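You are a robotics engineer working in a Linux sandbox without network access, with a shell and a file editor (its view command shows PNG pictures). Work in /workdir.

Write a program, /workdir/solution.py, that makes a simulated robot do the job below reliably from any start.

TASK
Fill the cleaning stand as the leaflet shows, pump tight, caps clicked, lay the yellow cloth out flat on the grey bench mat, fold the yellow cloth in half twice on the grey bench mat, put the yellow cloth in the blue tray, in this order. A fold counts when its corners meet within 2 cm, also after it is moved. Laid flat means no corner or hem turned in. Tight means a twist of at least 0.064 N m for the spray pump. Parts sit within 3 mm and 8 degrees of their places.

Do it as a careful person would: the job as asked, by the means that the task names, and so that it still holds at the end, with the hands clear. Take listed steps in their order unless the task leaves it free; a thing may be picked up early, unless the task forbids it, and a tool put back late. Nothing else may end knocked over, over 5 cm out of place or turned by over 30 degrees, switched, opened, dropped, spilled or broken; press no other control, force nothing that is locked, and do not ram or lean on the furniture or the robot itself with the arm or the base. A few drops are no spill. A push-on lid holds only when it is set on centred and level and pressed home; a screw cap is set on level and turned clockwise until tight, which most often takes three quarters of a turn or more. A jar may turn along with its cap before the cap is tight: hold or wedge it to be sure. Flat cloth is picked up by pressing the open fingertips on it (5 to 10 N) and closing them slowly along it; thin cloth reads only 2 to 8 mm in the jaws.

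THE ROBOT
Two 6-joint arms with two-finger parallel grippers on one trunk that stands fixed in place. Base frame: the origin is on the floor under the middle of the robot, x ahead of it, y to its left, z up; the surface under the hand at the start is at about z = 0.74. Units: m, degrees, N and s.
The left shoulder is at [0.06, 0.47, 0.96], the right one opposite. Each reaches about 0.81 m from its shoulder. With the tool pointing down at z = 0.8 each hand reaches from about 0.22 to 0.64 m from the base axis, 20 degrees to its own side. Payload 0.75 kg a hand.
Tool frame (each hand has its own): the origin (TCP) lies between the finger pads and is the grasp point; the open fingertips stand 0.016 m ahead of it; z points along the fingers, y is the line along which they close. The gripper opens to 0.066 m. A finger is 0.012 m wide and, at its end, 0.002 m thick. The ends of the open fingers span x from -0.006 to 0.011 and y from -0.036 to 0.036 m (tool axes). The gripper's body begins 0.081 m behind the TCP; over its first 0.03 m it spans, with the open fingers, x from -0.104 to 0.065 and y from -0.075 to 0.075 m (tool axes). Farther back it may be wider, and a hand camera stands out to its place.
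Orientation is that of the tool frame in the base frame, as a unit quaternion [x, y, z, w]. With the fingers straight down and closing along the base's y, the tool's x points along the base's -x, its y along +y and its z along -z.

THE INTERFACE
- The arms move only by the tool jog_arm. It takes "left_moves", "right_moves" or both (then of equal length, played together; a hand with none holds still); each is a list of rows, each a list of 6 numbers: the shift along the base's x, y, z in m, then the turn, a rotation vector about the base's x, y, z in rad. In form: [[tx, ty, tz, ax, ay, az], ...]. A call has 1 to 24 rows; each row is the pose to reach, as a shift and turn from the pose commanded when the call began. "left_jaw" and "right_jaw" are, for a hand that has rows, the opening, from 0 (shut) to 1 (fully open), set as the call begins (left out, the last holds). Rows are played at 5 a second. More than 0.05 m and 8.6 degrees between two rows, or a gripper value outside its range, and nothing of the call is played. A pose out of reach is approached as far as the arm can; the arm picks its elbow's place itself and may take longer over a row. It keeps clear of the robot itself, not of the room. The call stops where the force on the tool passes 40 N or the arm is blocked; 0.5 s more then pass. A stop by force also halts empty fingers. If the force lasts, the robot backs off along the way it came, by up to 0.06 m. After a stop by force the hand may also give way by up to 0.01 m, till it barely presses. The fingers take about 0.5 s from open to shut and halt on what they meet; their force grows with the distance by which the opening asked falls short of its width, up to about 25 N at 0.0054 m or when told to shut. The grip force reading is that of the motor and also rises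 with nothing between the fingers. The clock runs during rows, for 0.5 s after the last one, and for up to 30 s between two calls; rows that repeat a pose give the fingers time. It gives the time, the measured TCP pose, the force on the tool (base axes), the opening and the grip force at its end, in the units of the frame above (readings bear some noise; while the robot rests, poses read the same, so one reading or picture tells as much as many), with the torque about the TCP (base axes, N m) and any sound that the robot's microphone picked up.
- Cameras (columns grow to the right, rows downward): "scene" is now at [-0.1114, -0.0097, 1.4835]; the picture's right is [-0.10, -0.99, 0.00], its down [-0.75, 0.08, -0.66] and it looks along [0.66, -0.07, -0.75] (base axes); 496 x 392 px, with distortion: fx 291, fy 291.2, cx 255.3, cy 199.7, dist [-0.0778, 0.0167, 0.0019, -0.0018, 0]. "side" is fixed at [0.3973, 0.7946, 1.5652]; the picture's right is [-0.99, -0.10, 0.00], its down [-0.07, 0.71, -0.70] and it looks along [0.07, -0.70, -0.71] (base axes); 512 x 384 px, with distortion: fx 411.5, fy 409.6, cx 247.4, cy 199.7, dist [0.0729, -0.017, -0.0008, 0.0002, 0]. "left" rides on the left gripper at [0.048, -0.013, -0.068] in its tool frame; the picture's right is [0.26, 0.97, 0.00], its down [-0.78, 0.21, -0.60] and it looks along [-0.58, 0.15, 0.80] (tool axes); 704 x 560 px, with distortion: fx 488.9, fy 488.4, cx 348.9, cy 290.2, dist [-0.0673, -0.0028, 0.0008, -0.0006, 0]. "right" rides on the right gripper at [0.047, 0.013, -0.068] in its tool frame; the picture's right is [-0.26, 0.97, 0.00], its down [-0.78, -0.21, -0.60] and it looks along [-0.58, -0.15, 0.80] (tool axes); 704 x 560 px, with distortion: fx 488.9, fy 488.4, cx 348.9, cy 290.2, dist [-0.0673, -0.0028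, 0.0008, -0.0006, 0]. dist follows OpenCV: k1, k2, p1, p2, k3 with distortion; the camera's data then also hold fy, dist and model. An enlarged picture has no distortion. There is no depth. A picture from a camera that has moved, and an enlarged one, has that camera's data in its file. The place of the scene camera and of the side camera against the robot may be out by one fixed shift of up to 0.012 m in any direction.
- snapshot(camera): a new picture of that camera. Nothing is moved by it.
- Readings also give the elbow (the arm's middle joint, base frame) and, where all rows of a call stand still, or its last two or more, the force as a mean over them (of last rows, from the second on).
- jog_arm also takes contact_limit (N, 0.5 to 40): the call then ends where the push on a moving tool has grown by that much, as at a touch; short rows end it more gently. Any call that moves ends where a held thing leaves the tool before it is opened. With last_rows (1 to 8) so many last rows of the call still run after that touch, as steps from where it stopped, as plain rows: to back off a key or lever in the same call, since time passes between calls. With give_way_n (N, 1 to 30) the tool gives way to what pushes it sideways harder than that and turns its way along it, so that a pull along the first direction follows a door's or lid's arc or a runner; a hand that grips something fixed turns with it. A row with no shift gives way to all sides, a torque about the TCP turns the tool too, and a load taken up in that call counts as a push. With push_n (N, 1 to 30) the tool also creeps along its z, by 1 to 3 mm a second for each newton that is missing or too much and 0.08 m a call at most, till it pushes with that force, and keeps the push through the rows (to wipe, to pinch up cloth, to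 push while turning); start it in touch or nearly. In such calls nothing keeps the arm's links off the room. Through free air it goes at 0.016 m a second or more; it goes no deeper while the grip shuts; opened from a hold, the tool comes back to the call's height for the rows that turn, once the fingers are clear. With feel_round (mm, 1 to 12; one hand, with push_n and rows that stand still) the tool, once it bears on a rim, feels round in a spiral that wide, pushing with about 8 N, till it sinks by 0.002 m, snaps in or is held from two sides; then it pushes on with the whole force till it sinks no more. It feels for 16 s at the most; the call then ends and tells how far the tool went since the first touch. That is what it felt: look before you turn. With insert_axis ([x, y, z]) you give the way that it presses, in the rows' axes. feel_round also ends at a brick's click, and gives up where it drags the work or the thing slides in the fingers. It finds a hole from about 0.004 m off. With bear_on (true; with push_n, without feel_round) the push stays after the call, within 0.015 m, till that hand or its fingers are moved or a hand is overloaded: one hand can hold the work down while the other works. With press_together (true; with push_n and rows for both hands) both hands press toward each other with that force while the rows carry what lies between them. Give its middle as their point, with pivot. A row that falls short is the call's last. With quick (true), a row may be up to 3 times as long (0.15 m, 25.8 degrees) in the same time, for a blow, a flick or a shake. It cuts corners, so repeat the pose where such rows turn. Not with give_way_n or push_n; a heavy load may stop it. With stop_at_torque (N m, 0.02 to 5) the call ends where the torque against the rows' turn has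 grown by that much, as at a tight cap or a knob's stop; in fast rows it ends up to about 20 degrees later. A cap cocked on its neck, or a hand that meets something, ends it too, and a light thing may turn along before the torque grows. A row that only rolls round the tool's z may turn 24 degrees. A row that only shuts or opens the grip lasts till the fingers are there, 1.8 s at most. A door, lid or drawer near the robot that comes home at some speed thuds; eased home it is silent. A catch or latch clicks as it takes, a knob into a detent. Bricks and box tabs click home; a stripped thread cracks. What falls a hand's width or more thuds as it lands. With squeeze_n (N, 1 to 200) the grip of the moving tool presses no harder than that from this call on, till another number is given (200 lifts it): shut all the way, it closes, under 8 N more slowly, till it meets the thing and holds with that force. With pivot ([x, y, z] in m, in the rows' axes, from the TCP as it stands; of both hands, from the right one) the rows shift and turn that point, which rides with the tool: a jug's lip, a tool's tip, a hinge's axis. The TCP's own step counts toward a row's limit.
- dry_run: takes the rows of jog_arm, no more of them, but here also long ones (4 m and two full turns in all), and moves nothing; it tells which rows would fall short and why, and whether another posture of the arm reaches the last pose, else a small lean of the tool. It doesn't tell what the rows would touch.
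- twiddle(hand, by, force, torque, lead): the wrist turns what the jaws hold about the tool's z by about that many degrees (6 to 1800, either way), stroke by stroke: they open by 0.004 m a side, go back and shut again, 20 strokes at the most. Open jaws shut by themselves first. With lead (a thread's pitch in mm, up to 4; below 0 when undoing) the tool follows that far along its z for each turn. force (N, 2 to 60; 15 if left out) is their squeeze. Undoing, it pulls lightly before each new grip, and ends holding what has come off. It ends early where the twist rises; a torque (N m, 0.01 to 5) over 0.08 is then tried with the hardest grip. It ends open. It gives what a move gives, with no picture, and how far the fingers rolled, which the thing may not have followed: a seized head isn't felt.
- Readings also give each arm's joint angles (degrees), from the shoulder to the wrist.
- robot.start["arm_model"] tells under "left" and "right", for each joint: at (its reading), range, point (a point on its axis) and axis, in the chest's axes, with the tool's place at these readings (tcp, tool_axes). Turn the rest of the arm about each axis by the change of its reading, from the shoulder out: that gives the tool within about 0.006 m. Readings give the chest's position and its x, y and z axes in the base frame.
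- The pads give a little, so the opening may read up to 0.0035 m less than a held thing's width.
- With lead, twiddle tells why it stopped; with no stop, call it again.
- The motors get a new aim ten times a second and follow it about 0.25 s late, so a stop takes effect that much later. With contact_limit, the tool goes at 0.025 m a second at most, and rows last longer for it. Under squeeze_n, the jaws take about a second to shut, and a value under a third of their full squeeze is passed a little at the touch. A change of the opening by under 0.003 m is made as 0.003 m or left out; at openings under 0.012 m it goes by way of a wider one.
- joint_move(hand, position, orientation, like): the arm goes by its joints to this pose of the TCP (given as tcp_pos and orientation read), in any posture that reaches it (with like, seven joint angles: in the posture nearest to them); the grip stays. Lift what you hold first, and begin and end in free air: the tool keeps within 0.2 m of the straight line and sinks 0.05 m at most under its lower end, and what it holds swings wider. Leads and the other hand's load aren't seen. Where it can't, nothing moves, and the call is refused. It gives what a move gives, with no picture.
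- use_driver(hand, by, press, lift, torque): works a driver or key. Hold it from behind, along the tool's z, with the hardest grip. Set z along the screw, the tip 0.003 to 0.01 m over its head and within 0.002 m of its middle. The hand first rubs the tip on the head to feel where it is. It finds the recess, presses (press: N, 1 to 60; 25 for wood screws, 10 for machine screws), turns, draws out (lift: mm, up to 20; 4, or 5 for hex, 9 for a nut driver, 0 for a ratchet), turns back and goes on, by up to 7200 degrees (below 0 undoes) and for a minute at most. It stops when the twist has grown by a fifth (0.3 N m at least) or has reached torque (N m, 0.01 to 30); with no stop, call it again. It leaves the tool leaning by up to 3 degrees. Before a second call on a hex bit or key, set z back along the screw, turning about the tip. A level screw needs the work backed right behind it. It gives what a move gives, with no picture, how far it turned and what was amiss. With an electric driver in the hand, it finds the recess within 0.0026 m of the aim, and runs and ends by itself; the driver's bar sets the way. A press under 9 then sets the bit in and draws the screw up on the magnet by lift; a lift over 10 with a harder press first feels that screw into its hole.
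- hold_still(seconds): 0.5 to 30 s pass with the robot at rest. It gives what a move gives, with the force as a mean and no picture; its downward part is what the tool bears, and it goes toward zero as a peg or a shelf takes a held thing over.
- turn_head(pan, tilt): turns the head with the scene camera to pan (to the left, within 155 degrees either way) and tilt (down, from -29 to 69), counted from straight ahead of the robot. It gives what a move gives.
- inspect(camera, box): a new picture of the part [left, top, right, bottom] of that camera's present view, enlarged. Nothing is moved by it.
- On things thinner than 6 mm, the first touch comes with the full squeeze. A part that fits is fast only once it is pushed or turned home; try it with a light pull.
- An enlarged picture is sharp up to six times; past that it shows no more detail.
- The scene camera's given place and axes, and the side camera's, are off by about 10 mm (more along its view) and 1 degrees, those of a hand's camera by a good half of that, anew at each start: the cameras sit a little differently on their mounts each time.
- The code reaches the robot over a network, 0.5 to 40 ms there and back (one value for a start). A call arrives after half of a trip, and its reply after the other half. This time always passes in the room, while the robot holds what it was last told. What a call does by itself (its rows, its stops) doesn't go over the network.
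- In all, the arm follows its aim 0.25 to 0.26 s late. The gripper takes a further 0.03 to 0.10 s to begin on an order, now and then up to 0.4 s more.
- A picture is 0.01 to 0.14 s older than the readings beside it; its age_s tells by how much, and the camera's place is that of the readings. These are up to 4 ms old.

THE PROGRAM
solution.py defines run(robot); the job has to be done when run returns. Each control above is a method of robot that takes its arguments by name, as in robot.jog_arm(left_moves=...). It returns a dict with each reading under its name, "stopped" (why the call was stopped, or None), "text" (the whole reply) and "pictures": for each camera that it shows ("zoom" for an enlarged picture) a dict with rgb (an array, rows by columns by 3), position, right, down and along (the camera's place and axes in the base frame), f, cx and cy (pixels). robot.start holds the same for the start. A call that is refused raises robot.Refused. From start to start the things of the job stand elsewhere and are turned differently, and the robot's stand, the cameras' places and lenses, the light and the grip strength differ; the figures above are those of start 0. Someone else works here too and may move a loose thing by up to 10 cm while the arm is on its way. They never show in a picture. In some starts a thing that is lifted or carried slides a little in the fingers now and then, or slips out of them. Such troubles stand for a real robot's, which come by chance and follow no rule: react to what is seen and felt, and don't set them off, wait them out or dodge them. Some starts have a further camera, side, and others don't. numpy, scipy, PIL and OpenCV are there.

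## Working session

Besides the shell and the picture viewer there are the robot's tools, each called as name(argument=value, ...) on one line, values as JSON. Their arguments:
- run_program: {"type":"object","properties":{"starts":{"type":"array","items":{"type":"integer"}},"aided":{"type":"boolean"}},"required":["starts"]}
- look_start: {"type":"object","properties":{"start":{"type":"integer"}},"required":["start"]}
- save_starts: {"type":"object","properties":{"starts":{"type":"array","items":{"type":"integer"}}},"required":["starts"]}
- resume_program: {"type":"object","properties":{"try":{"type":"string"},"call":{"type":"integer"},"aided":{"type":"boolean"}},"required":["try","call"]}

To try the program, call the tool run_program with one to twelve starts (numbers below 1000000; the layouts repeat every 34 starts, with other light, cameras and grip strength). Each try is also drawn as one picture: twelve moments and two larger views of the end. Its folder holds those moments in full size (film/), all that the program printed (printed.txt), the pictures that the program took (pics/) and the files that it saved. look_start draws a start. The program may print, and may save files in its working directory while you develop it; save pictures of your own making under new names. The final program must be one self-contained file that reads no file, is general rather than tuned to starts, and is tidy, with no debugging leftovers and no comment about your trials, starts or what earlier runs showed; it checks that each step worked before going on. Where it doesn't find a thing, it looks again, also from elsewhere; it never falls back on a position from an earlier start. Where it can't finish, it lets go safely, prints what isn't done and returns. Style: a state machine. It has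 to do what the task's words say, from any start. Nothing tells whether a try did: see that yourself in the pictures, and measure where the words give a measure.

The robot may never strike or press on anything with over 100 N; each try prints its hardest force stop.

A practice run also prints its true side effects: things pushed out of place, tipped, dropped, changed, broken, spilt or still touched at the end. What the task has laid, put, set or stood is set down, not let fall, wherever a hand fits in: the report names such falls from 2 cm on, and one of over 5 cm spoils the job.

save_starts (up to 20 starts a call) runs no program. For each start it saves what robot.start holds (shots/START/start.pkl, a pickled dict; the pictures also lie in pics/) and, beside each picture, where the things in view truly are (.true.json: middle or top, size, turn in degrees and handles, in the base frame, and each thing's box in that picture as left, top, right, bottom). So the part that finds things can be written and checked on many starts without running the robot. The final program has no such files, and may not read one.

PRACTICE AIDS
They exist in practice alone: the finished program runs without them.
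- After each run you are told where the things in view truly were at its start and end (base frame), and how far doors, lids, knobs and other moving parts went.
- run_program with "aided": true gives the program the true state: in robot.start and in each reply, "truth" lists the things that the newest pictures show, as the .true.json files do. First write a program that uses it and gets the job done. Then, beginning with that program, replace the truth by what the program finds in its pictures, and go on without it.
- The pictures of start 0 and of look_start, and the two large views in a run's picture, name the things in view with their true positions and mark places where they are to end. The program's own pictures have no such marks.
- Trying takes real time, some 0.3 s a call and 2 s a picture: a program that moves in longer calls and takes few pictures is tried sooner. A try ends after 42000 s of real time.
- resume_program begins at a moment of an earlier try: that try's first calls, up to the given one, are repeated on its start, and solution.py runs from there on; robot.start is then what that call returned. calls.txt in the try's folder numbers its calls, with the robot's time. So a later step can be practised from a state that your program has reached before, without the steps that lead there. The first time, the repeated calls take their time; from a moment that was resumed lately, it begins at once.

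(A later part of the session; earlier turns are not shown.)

```bash
cd /workdir/dev; cat > t_hist.py <<'E'
"""compact cloth history: t_hist.py RUN [starts]"""
import sys,re,glob
from harness import read_log
import numpy as np
for d in sorted(glob.glob(f'/workdir/runs/{sys.argv[1]}_start*')):
    if len(sys.argv)>2 and d.split('start')[-1] not in sys.argv[2:]: continue
    L=open(d+'/notes.txt').read().replace('\n ',' ').split('\n'); out=[]
    for l in L:
        m=re.match(r'\[(\d+) (\d+)s\] *(.*)',l)
        if not m: continue
        n,t,x=m.groups(); x=x.replace('np.float64','').replace('array','')
        if x.startswith('TRUE judge'): out.append('\n %s J%s'%(n,x.split()[3]) if 0 else '|%s J%s'%(n,x.split()[3]))
        elif x.startswith('SHAPE'): out.append('/'+re.search(r'area (\S+)',x).group(1)[1:4])
        elif x.startswith('ACTION'): out.append(' '+('P' if x.count('[')>2 else 'S' if 'True' in x else 'D'))
        elif x.startswith('Trouble'): out.append(' !'+x.split(': ')[-1][4:26])
        elif x.startswith('FOLD'): out.append(' F'+x.split()[1])
        elif x.startswith('STATE stow'): out.append(' stow')
        elif x.startswith('no plan'): out.append(' noplan')
        elif x.startswith('The job') or x.startswith('Not done') or x.startswith('Traceback'): out.append(' '+x[:30]+' %ss'%t)
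    P=None; mv=[]
    for k,(n,e) in enumerate(read_log(d)):
        for t in e.get('truth',[]):
            if t['name']=='blue tray':
                c=np.array(t['centre'])
                if P is not None and np.linalg.norm(c-P)>0.004: mv.append('%d:%d'%(k,np.linalg.norm(c-P)*1e3)); P=c
                if P is None: P=c
    print(d.split('start')[-1],''.join(out),'TRAY',mv if mv else '')
E
python3 t_hist.py 016
```

```text
35 |241 J0.33/.34 P|269 J0.98/.97 F1 !cloth is out of reach.|311 J0.59/.57 F2|355 J0.32/.29 stow|377 J0.29/.26 S|395 J0.51/.52 P|424 J1.0/.99 F1 !cloth is out of reach.|460 J0.59/.58 P|489 J0.99/.98 P|518 J1.0/.99 F1 !cloth is out of reach.|554 J0.59/.57 S|571 J0.38/.36 D|587 J0.2/.20 P|614 J0.21/.21 S !cloth has slipped out |630 J0.21/.21 D|646 J0.17/.18 P|673 J0.91/.88 P|703 J1.0/.97 Not done: fold the cloth, fold 1040s TRAY ['386:4']
40  !pump has slipped in th|244 J0.23/.22 P|271 J0.95/.92 P|300 J0.98/.91 P|329 J0.92/.88 P|358 J1.0/.98 F1 !cloth is out of reach.|401 J0.61/.58 F2|448 J0.31/.29 stow|470 J0.46/.43 S !cloth is not where it |477 J0.46/.45 D|493 J0.47/.44 P|523 J0.49/.52 P|553 J0.58/.56 P|583 J0.33/.31 D|599 J0.28/.29 P|632 J0.55/.54 D|649 J0.33/.33 Not done: lay the cloth out fl 949s TRAY 
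46  !pump has slipped in th|251 J0.36/.36 P|282 J0.98/.94 F1 !cloth is out of reach.|324 J0.61/.58 P|353 J1.0/.97 F1 !cloth is out of reach.|388 J0.61/.57 F2|430 J0.33/.31 stow|452 J0.44/.41 S !cloth is not where it |459 J0.44/.42 P|491 J0.37/.35 P|523 J0.38/.36 S|540 J0.44/.43 P|569 J0.86/.83 P|599 J1.0/.96 P|628 J0.96/.95 P|657 J1.0/.97 F1|696 J0.51/.50 Not done: fold the cloth again 1013s TRAY 
55  !spray pump is not wher|237 J0.35/.36 P|265 J0.99/.96 F1 !cloth is out of reach.|331 J0.57/.56 F2|373 J0.31/.29 stow|395 J0.39/.36 S !cloth is not where it |404 J0.39/.37 P|434 J0.3/.27 P|462 J0.79/.76 P|493 J1.0/.97 F1 !cloth is out of reach.|529 J0.6/.57 F2|571 J0.3/.29 stow|593 J0.41/.39 P|623 J0.4/.38 P|651 J0.93/.89 P|680 J1.0/.96 Not done: fold the cloth, fold 935s TRAY 
57  !held thing left the to !pump has slipped in th !pump has slipped in th|283 J0.23/.23 P !cloth has slipped out |309 J0.25/.24 P|339 J0.99/.96 F1 !cloth is out of reach.|381 J0.57/.55 F2|423 J0.31/.29 stow|445 J0.44/.40 P|477 J0.45/.42 P|510 J0.6/.56 P|539 J1.0/.98 F1 !cloth is out of reach.|577 J0.58/.57 F2|621 J0.31/.29 stow|643 J0.35/.32 S|660 J0.33/.31 P|692 J0.36/.34 P|722 J0.26/.20 P|751 J0.37/.36 P|779 J0.84/.84 P|811 J0.85/.84 P|841 J1.0/.61 Not done: lay the cloth out fl 1182s TRAY ['651:4', '652:42', '653:25', '654:498', '655:522', '656:19', '673:33', '674:352', '675:8', '676:5', '677:7', '678:8', '679:7', '680:8', '681:4', '683:219', '685:347', '686:105', '698:6', '702:7', '703:42', '704:319', '705:8', '706:5', '707:7', '708:7', '709:8', '710:7', '711:5', '712:8', '716:157', '717:264', '718:7', '719:11', '732:5', '734:15', '735:10', '736:5', '737:401', '738:8', '740:6', '742:220', '744:341', '745:94', '747:5', '776:7', '789:21', '790:25', '791:35', '793:6', '794:250', '795:7', '796:7', '797:7',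 '798:6', '799:6', '800:6', '802:225', '804:294', '819:5', '820:14', '822:20', '823:296', '824:7', '825:9', '826:5', '827:7', '828:7', '829:6', '832:197', '834:337', '835:108', '837:4', '838:6']
61  !pump has slipped in th|263 J0.25/.26 P|295 J0.99/.97 F1 !cloth is out of reach.|363 J0.59/.57 F2|407 J0.33/.31 stow|429 J0.38/.35 P|462 J0.45/.46 P|491 J0.99/.96 F1 !cloth is out of reach.|527 J0.59/.57 F2|575 J0.28/.25 stow|597 J0.38/.34 S|615 J0.57/.56 P|647 J0.86/.82 P|679 J1.0/.97 Not done: fold the cloth, fold 936s TRAY 
67  !pump has slipped in th|242 J0.37/.39 P|270 J1.0/.97 F1 !cloth is out of reach.|312 J0.6/.57 F2|354 J0.31/.30 stow|376 J0.3/.27 S|394 J0.44/.44 P|426 J0.98/.95 F1 !cloth is out of reach.|461 J0.58/.56 F2|503 J0.3/.29 stow|525 J0.45/.43 S|542 J0.44/.43 P|569 J0.44/.43 P|597 J0.86/.83 P|625 J0.93/.94 D|641 J0.85/.85 P|670 J1.0/.81 P !cloth has slipped out |695 J0.98/.79 P|724 J0.97/.96 Not done: fold the cloth, fold 1080s TRAY ['649:7', '651:59', '652:25', '653:370', '654:7', '655:7', '656:8', '657:7', '658:5', '661:193', '663:339', '664:91', '666:5', '676:7', '679:8', '680:12', '681:26', '704:4', '706:6', '707:43']
73 |223 J0.31/.30 D|241 J0.39/.38 P|273 J0.82/.81 P !force on the tool pass|289 J0.82/.81 P|319 J0.97/.56 S|338 J0.99/.76 P !held thing left the to|362 J0.93/.69 P|392 J0.39/.37 D|408 J0.36/.34 P|438 J0.35/.31 P|465 J0.61/.56 P|496 J0.92/.86 P|523 J0.87/.84 Not done: lay the cloth out fl 789s TRAY ['279:9', '284:4', '300:7', '301:5', '302:45', '303:19', '304:324', '305:9', '306:7', '307:4', '308:4', '310:209', '312:358', '313:93', '323:4', '324:12', '326:10', '327:54', '328:39', '329:13', '330:11', '331:363', '332:405', '334:16', '343:14', '344:12', '347:7', '348:5', '349:12', '351:6', '368:5', '373:6', '374:5', '387:67', '388:21', '389:37',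 '403:16', '413:8', '414:50', '417:5', '419:39', '443:47', '444:8', '445:7', '447:16', '448:39', '450:7', '459:20', '462:28', '489:4', '490:15', '492:4', '493:15', '509:6', '510:11', '517:16', '519:5']
74 |232 J0.23/.23 P|259 J0.98/.94 P !held thing left the to|284 J0.28/.27 P|318 J0.46/.44 D|334 J0.25/.25 P|362 J0.25/.24 S|379 J0.41/.40 P|408 J0.87/.86 P|435 J0.98/.95 F1 !cloth is out of reach.|477 J0.6/.58 S|494 J0.46/.44 D|510 J0.33/.31 D|526 J0.21/.21 D|542 J0.21/.21 Not done: lay the cloth out fl 832s TRAY 
```

```bash
cd /workdir/dev; cat > t_inc.py <<'E'
import sys
from dv import *
def near_shots(R,a,b): return [n for n in R.shots() if a<=n<=b]
ims=[]
for s,ns in ((57,(643,645)),(67,(641,644)),(73,(273,277)),(73,(289,293))):
    R=Run(f'016_start{s}'); sh=near_shots(R,*ns); print(s,[(n,R.L[n][1]['args']['camera']) for n in sh])
    for n in (sh[0],sh[-1]):
        v=R.view(n); im=bgr(v)
        k=next(k for k in range(sh[-1],sh[-1]+9) if R.L[k][0]=='jog_arm' and min(R.tool(k,h).p[2] for h in HANDS)<0.775)
        for h in HANDS:
            P=R.tool(k,h)
            if P.p[2]<0.8:
                w=R.w[k][h]; draw(im,v,P.world(FINGERTIP+np.array([[0,-w/2,0],[0,w/2,0]])),(0,0,255))
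        f=f'/tmp/i{s}_{n}.png'; cv2.imwrite(f,im); ims.append(f)
mont('/tmp/m.png',4,400,ims)
E
python3 t_inc.py; grep -n "class Tray" -A32 ../parts/p50_shapes.py
```

```text
57 [(643, 'scene'), (645, 'right')]
67 [(641, 'scene'), (643, 'left'), (644, 'right')]
73 [(273, 'scene'), (275, 'left'), (276, 'right')]
73 [(289, 'scene'), (291, 'left'), (292, 'right')]
128:class Tray(Slab):
129-    """A slab of which only the rim is in the way."""
130-
131-    def distance(self, points):
132-        from_wall = np.abs(np.abs(points[..., :2]).max(-1) - self.size[0] / 2 + 0.003) - 0.003
133-        return np.hypot(np.maximum(from_wall, 0), np.maximum(points[..., 2] - self.height, 0))
134-
135-
136-class Thing:
137-    """A shape at a pose."""
138-
139-    def __init__(self, shape, pose):
140-        self.shape, self.pose = shape, pose
141-
142-    def point(self, height):
143-        return self.pose.world(UP * height)
144-
145-    def distance(self, points):
146-        return self.shape.distance(self.pose.local(points))
147-
148-    def edges(self, view, others=()):
149-        """The points of its edges that this view shows, and the edges' normals in the picture."""
150-        points, tangents = self.shape.edges(self.pose.local(view.pose.p))
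151-        points, tangents = self.pose.world(points), tangents @ self.pose.R.T
152-        pixels = view.project(points)
153-        shown = view.shows(pixels, 4)
154-        shown[shown] = ~self.covered(points[shown], view, others)
155-        along = unit(view.project(points + tangents * 0.1 * MM) - pixels)
156-        return points[shown], along[shown, ::-1] * [1, -1]
157-
158-    def covered(self, points, view, others):
159-        """Which of these points of it the other things hide."""
160-        covered = np.zeros(len(points), bool)Traceback (most recent call last):
  File "/workdir/dev/t_inc.py", line 15, in <module>
    mont('/tmp/m.png',4,400,ims)
    ~~~~^^^^^^^^^^^^^^^^^^^^^^^^
  File "/workdir/dev/mont.py", line 4, in mont
    h=int(max(i.shape[0]*w/i.shape[1] for i in ims))
          ~~~^^^^^^^^^^^^^^^^^^^^^^^^^^^^^^^^^^^^^^
  File "/workdir/dev/mont.py", line 4, in <genexpr>
    h=int(max(i.shape[0]*w/i.shape[1] for i in ims))
              ^^^^^^^
AttributeError: 'str' object has no attribute 'shape'
```

View /tmp/m.png

```text
The path /tmp/m.png does not exist. Please provide a valid path.
```

```bash
cd /workdir/dev; cat mont.py; python3 mont.py /tmp/m.png 4 400 /tmp/i57_643.png /tmp/i57_645.png /tmp/i67_641.png /tmp/i67_644.png /tmp/i73_273.png /tmp/i73_276.png /tmp/i73_289.png /tmp/i73_292.png
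```

```text
import sys, cv2, numpy as np
def mont(ims, cols, w=None, labels=None):
    if w is None: w=ims[0].shape[1]
    h=int(max(i.shape[0]*w/i.shape[1] for i in ims))
    rows=(len(ims)+cols-1)//cols
    M=np.zeros((rows*h,cols*w,3),np.uint8)
    for k,i in enumerate(ims):
        hh=int(i.shape[0]*w/i.shape[1])
        j=cv2.resize(i,(w,hh),interpolation=cv2.INTER_AREA if w<i.shape[1] else cv2.INTER_CUBIC)
        if labels: cv2.putText(j,str(labels[k]),(4,16),0,0.5,(0,0,255),1,cv2.LINE_AA)
        M[k//cols*h:k//cols*h+hh,k%cols*w:k%cols*w+w]=j
    return M
if __name__=='__main__':
    out=sys.argv[1]; cols=int(sys.argv[2]); w=int(sys.argv[3]); fs=sys.argv[4:]
    cv2.imwrite(out,mont([cv2.imread(f) for f in fs],cols,w,[f[-26:-4] for f in fs]))
```

View /tmp/m.png

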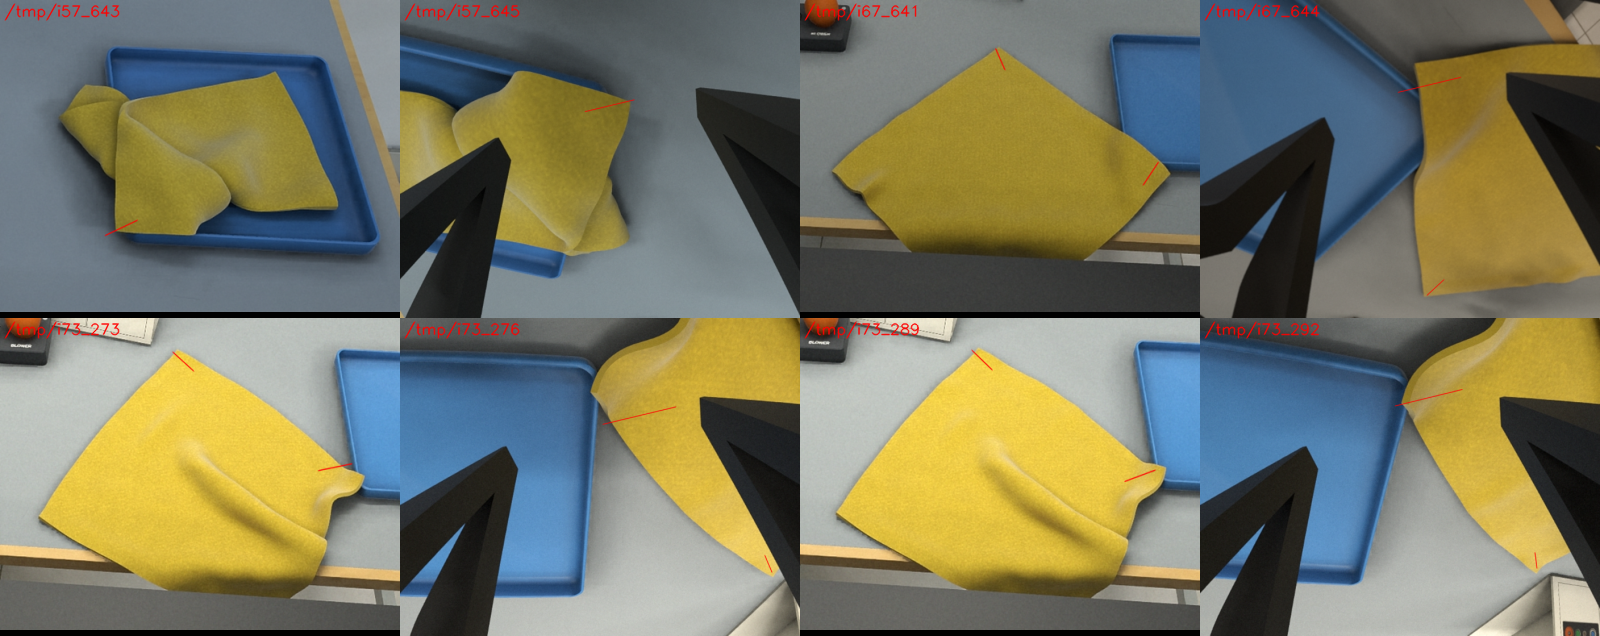

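```bash
cd /workdir/dev; cat > t_tr.py <<'E'
import sys,glob,pickle
from dv import *
np.set_printoptions(precision=0,suppress=True,linewidth=220)
def trials(run):
    for d in sorted(glob.glob(f'/workdir/runs/{run}_start*')):
        try: f=open(d+'/trials.pkl','rb')
        except OSError: continue
        while True:
            try: r=pickle.load(f)
            except EOFError: break
            r['dir']=d.split('/')[-1]; yield r
if __name__=='__main__':
  for r in sorted(trials(sys.argv[1]),key=lambda r:(r['layers'],r['variant'])):
    if r['layers']!=1: continue
    E={e['tag']:e for e in r['ev']}; S=[e for e in r['ev'] if e['tag']=='sight']; way=r['way']; al=np.cross(UP,way); F=np.array([al,way,UP])*1e3
    H,Ly=r['held'],r['ly']; cf,ca=E['folded']['C'],E['after']['C']
    want=np.array([al*0.009+way*(0.006*s+r['over']) for s in (1,-1)])
    err=(ca[H]-ca[Ly]-want)@F.T; tip=np.array([E['folded']['tips'][h][0]-r['goal'][h] for h in HANDS])@F.T
    T=np.array([E['folded']['tips'][h][0] for h in HANDS])-r['bias']
    fl=np.array([r['flap'][h] for h in HANDS])*1e3; rel=(ca[H]-T)@F.T; rel[:,0]+=fl[:,1]; rel[:,1]-=fl[:,0]
    st=[(E['taken']['C'][i][2]-E['taken']['tips'][h][0][2])*1e3>12 for h,i in zip(HANDS,H)]
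    print(r['dir'][9:],'v',r['variant'],'o%d'%(r['over']>0),''.join('HS'[int(x)] for x in st),'err',err[:,:2].ravel(),'tiperr',tip.ravel(),'c-tip',rel[:,:2].ravel(),'z',ca[H,2]*1e3-740,'lymv',((cf[Ly]-S[0]['C'][Ly])@F.T)[:,:2].ravel(),((ca[Ly]-cf[Ly])@F.T)[:,:2].ravel())
E
python3 t_tr.py 016 | sed 's/  */ /g; s/\. / /g; s/\.\]/]/g'
```

```text
35 v 0 o1 HH err [ 3 22 -4 21] tiperr [-1 2 3 -1 0 -2] c-tip [ 3 18 -4 23] z [3 4] lymv [ 0 0 1 -1] [ 0 0 -2 5]
40 v 0 o1 SS err [ 2 21 -2 19] tiperr [ 0 -1 -2 -0 -1 2] c-tip [ 3 17 -2 19] z [7 5] lymv [ 1 -0 0 4] [-0 -3 0 0]
55 v 0 o1 HH err [16 19 9 -2] tiperr [ 1 -1 -2 -1 -1 -0] c-tip [17 16 6 -3] z [3 6] lymv [-0 -4 -6 -4] [ 1 -0 3 2]
67 v 0 o1 SH err [ 5 20 -1 13] tiperr [ 1 1 1 0 1 -0] c-tip [ 4 16 -4 9] z [4 4] lymv [ 1 1 -4 -0] [-1 -2 2 -1]
35 v 1 o1 HH err [ 6 14 -2 15] tiperr [ 1 0 -0 -2 -1 -2] c-tip [ 5 12 2 17] z [3 5] lymv [0 0 2 3] [ 0 0 1 -1]
55 v 1 o1 HH err [11 22 -0 10] tiperr [ 3 -2 -1 -3 -1 -3] c-tip [ 8 23 3 9] z [3 3] lymv [ 0 0 1 -0] [0 0 0 0]
57 v 1 o1 HS err [ 3 16 -3 4] tiperr [ 1 0 -2 0 0 -5] c-tip [ 2 12 -2 1] z [4 3] lymv [0 0 0 0] [ 0 0 1 -1]
61 v 1 o1 HH err [ 5 16 -4 -0] tiperr [ 4 -2 -2 -4 -1 -3] c-tip [ 1 16 -1 -1] z [3 3] lymv [0 0 0 0] [0 0 0 0]
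46 v 2 o1 HH err [ 7 30 0 19] tiperr [ 3 -1 1 -0 1 -3] c-tip [ 3 28 1 17] z [3 3] lymv [ 0 0 1 -5] [-1 -1 -1 6]
57 v 2 o1 SH err [ 8 14 0 11] tiperr [ 3 1 1 -1 -1 -0] c-tip [ 5 10 0 13] z [4 4] lymv [ 1 -2 0 9] [-0 -1 -1 1]
61 v 2 o1 HH err [15 22 11 3] tiperr [ 2 -2 -1 1 1 0] c-tip [12 21 8 -0] z [3 3] lymv [ 1 -6 1 6] [ 0 0 -3 0]
74 v 2 o1 HH err [10 32 1 21] tiperr [ 2 -1 -1 -1 -1 -0] c-tip [ 8 30 2 19] z [3 4] lymv [ 0 0 -0 -3] [-0 -1 1 3]
35 v 3 o1 HH err [ 5 17 -5 19] tiperr [ 3 1 -0 -2 1 -4] c-tip [-1 5 -3 16] z [3 3] lymv [-1 -1 -0 2] [-2 -8 1 -1]
46 v 3 o1 HH err [ 2 18 -3 19] tiperr [ 4 -1 -1 -3 -2 -2] c-tip [-3 11 -2 19] z [4 3] lymv [0 0 0 0] [-1 -6 -1 0]
46 v 3 o0 HH err [ 6 17 -2 17] tiperr [ 3 -2 -1 -1 -0 -2] c-tip [ 2 19 -1 14] z [6 8] lymv [-1 -0 -0 1] [-0 2 0 0]
55 v 3 o1 HS err [ 4 19 -3 12] tiperr [ 0 -1 -2 0 -0 -2] c-tip [ 1 10 -3 10] z [4 6] lymv [ 1 -3 2 1] [-2 -9 -2 3]
61 v 3 o1 HH err [ 1 15 -6 19] tiperr [ 1 -1 -2 -0 1 -2] c-tip [-2 5 -3 16] z [3 3] lymv [0 0 1 1] [-2 -9 1 0]
67 v 3 o1 HH err [ 6 20 0 15] tiperr [ 1 1 -0 -0 1 -4] c-tip [ 3 10 0 13] z [4 3] lymv [-1 -0 0 -1] [-1 -8 -0 1]
```

```bash
cd /workdir/dev; cat > t_acts.py <<'E'
"""montage of judge pictures with the chosen corners: t_acts.py RUN start[:n,n..] ..."""
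import sys,re
from dv import *
ims=[];lab=[]
for a in sys.argv[2:]:
    s,_,ns=a.partition(':'); R=Run(f'{sys.argv[1]}_start{s}'); L=open(R.dir+'/notes.txt').read().replace('\n ',' ').split('\n')
    J=[int(re.match(r'\[(\d+)',l).group(1)) for l in L if 'TRUE judge' in l]
    for n in (map(int,ns.split(',')) if ns else J):
        v=R.view(n); k=0.0014; g=np.stack(np.meshgrid(0.30-np.arange(440)*k,0.70-np.arange(380)*k),-1)[...,::-1]; P=np.concatenate([g,np.full(g.shape[:2]+(1,),0.744)],-1)
        w=R.view(n-1); im=sample(bgr(w),w.project(P)); px=v.project(P); ok=v.shows(px); im[ok]=sample(bgr(v),px)[ok]
        pt=lambda p:(int((0.30-p[1])/k),int((0.70-p[0])/k))
        for i,c in enumerate(R.T[n]['yellow cloth']['own_corners']): cv2.putText(im,str(i),(pt(c)[0]-4,pt(c)[1]+4),0,0.45,(255,0,0),1)
        for l in L:
            if l.startswith('[%d '%n) and 'ACTION' in l:
                for x,y in re.findall(r'\[ *([-\d.]+) *, *([-\d.]+) *\]',l): cv2.circle(im,pt((float(x),float(y))),9,(0,0,255),1)
        ims.append(im); lab.append(f'{s}:{n}')
cv2.imwrite('/tmp/m.png',mont(ims,min(6,len(ims)),270,lab))
E
python3 t_acts.py 016 73:223,241,273 67:569,597,625,641 46:569,599,628,657 40:244,271,300,329,358 74:232,259,284,318,334,362,379,408
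```

```text
(no output)
```

View /tmp/m.png

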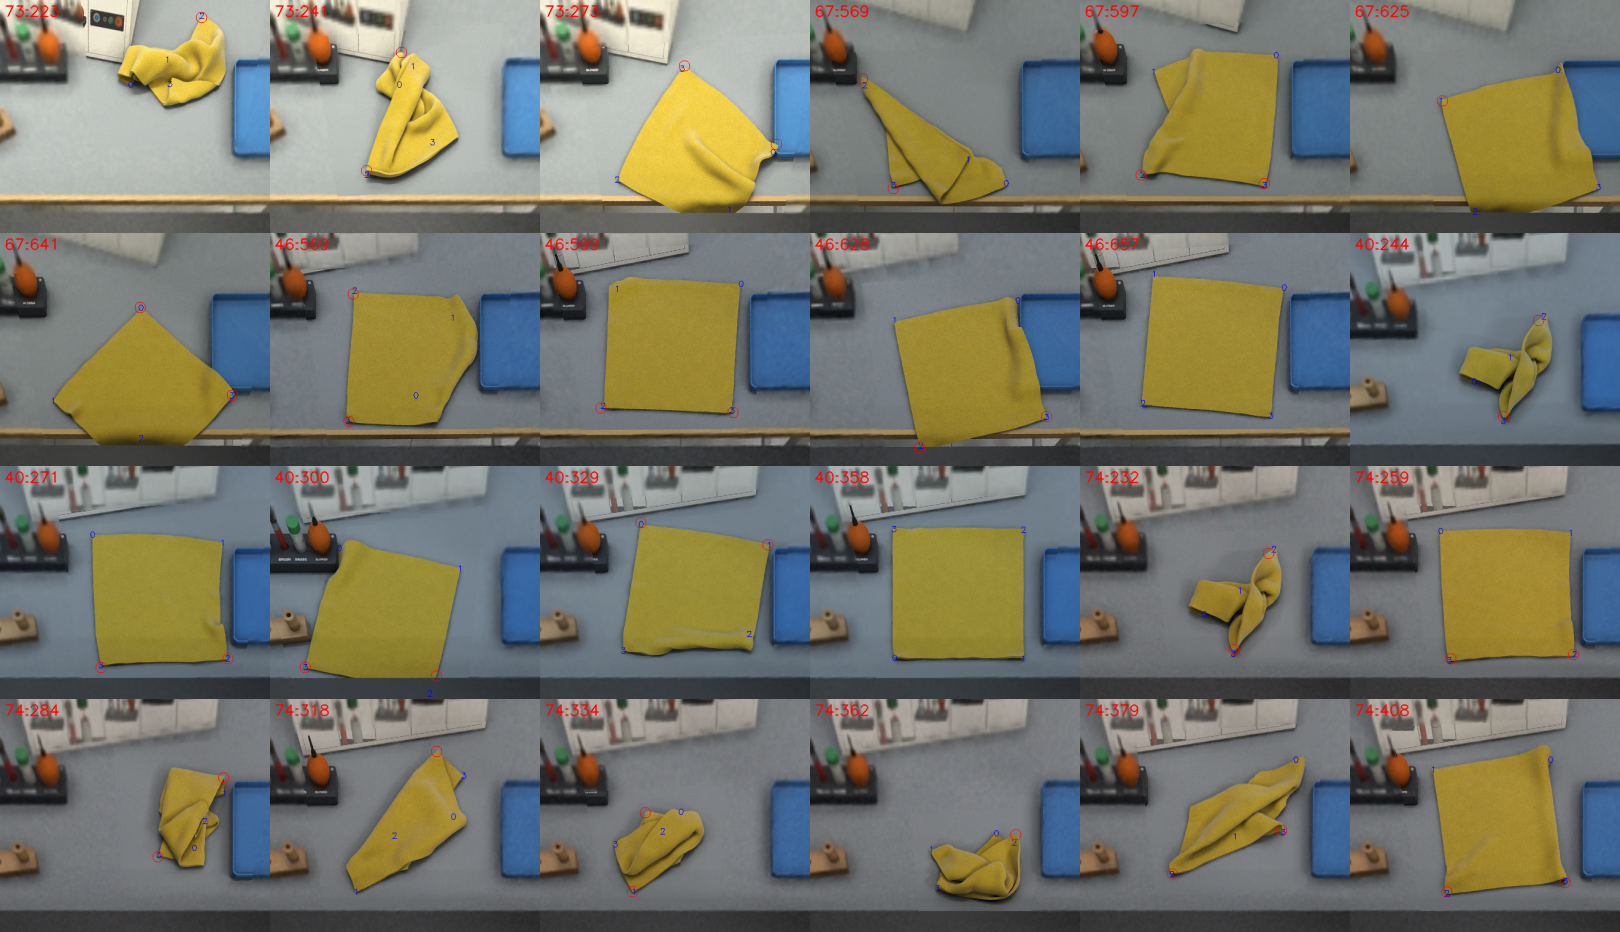

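```bash
cd /workdir/dev; python3 - <<'E'
from dv import *
np.set_printoptions(precision=0,suppress=True,linewidth=220)
for s,n in ((46,628),(67,625),(40,300),(73,273)):
    R=Run(f'016_start{s}'); print(s)
    for k in range(n-9,n+1):
        nm,e=R.L[k]; C=np.array(R.T[k]['yellow cloth']['own_corners'])*1e3
        print(' ',k,nm[:4],'%.0f'%e['t'],*[(R.tool(k,h)*TIP).p*1e3 for h in HANDS],*['%.0f'%(R.w[k][h]*1e3) for h in HANDS],C[:,:2].ravel() if e.get('truth') else '',(e.get('stopped') or '')[:40])
E
```

```text
46
  619 jog_ 906 [ 637.  145. 1034.] [ 636. -118. 1034.] 3 4 [ 640. -151.  615.  140.  637.  154.  635. -137.] 
  620 jog_ 907 [ 638.  145. 1034.] [ 637. -118. 1034.] 3 4 [ 632. -151.  626.  144.  638.  154.  636. -137.] 
  621 jog_ 912 [403. 148. 831.] [ 404. -119.  830.] 3 4 [ 617. -143.  616.  154.  406.  159.  403. -136.] 
  622 jog_ 914 [312. 147. 755.] [ 313. -120.  754.] 3 4 [ 579. -145.  584.  153.  315.  160.  312. -135.] Traceback (most recent call last):
  File "<stdin>", line 7, in <module>
KeyError: 't'
```

```bash
cd /workdir/dev; cat > t_seq.py <<'E'
import sys
from dv import *
np.set_printoptions(precision=0,suppress=True,linewidth=220)
for a in sys.argv[2:]:
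    s,n0,n1=map(int,a.split(':')); R=Run(f'{sys.argv[1]}_start{s}'); print(s)
    for k in range(n0,n1+1):
        nm,e=R.L[k]
        if 't' not in e: continue
        C=np.array(R.T[k]['yellow cloth']['own_corners'])*1e3
        print(' ',k,nm[:4],'%.0f'%e['t'],*[((R.tool(k,h)*TIP).p*1e3).round().astype(int).tolist() for h in HANDS],*['%.0f'%(R.w[k][h]*1e3) for h in HANDS],C.round().astype(int).tolist() if e.get('truth') else '',(e.get('stopped') or '')[:40])
E
python3 t_seq.py 016 46:622:628 67:619:625 40:294:300 73:267:273 | sed 's/, / /g'
```

```text
46
  622 jog_ 914 [312 147 755] [313 -120 754] 3 4 [[579 -145 745] [584 153 743] [315 160 761] [312 -135 756]] 
  624 jog_ 916 [311 147 754] [313 -119 753] 21 22 [[579 -145 745] [583 153 743] [308 151 771] [304 -134 764]] 
  625 jog_ 918 [302 147 824] [303 -120 822] 21 22 [[567 -156 745] [575 142 743] [279 146 743] [295 -132 833]] 
  626 jog_ 922 [216 561 1034] [236 -520 1033] 21 22 [[545 -174 743] [500 108 743] [214 48 727] [279 -240 743]] 
67
  619 jog_ 911 [313 134 754] [312 -119 754] 4 4 [[581 -143 743] [586 154 744] [305 159 748] [312 -133 753]] 
  621 jog_ 913 [312 133 753] [313 -118 753] 22 22 [[581 -143 743] [586 153 744] [295 159 747] [308 -130 763]] 
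  622 jog_ 915 [302 133 822] [303 -119 822] 22 22 [[566 -155 743] [581 139 744] [285 152 746] [297 -126 834]] 
  623 jog_ 919 [217 561 1035] [236 -520 1034] 22 22 [[539 -174 765] [470 94 744] [217 15 691] [272 -266 743]] 
40
  294 jog_ 408 [298 89 754] [298 -170 753] 4 4 [[561 110 747] [563 -187 743] [299 -181 756] [280 97 751]] 
  296 jog_ 410 [298 89 754] [298 -170 753] 22 22 [[561 110 747] [562 -187 743] [293 -182 756] [281 99 758]] 
  297 jog_ 412 [288 89 824] [290 -170 822] 22 22 [[541 127 747] [553 -170 743] [258 -174 743] [279 96 841]] 
  298 jog_ 415 [217 560 1033] [237 -520 1035] 22 22 [[512 142 743] [466 -133 743] [180 -64 738] [240 219 743]] 
73
  267 jog_ 375 [302 77 754] [303 -159 754] 3 3 [[335 -209 778] [296 -166 781] [305 107 772] [543 -24 749]] 
  269 jog_ 376 [302 78 753] [303 -159 753] 21 21 [[343 -226 768] [271 -171 773] [306 113 774] [543 -24 749]] 
  270 jog_ 378 [293 78 822] [294 -159 824] 21 21 [[352 -231 772] [233 -131 662] [289 125 747] [543 -24 750]] 
  271 jog_ 382 [216 561 1034] [235 -520 1034] 21 21 [[352 -231 772] [221 -132 665] [289 125 747] [543 -24 750]] 
```

```bash
cd /workdir/dev
python3 - <<'E'
from t_tr import *
T=list(trials('016')); ims=[]
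a=[r for r in T if r['layers']==1 and not r['over']][0]; b=[r for r in T if r['layers']==2 and r['dir'].endswith('61')][0]
for r in (a,b):
    R=Run(r['dir']); S=[e for e in r['ev'] if e['tag'] in('sight','folded') and len(e['n'])==3]
    if len(S)<3: r=[x for x in T if x['layers']==1 and x['dir'].endswith('57')][0]; R=Run(r['dir']); S=[e for e in r['ev'] if e['tag']=='sight']
    for e in (S[1],S[2]):
        for n in e['n']:
            v=masked(R,n); im=bgr(v); im[v.hidden]=im[v.hidden]//2+np.uint8([60,0,0])
            for i in r['ly']: cv2.circle(im,tuple(np.rint(v.project(e['C'][i])).astype(int).tolist()),5,(0,0,255),1)
            ims.append(im)
cv2.imwrite('/tmp/m.png',mont(ims,3,480))
E
```

```text
(no output)
```

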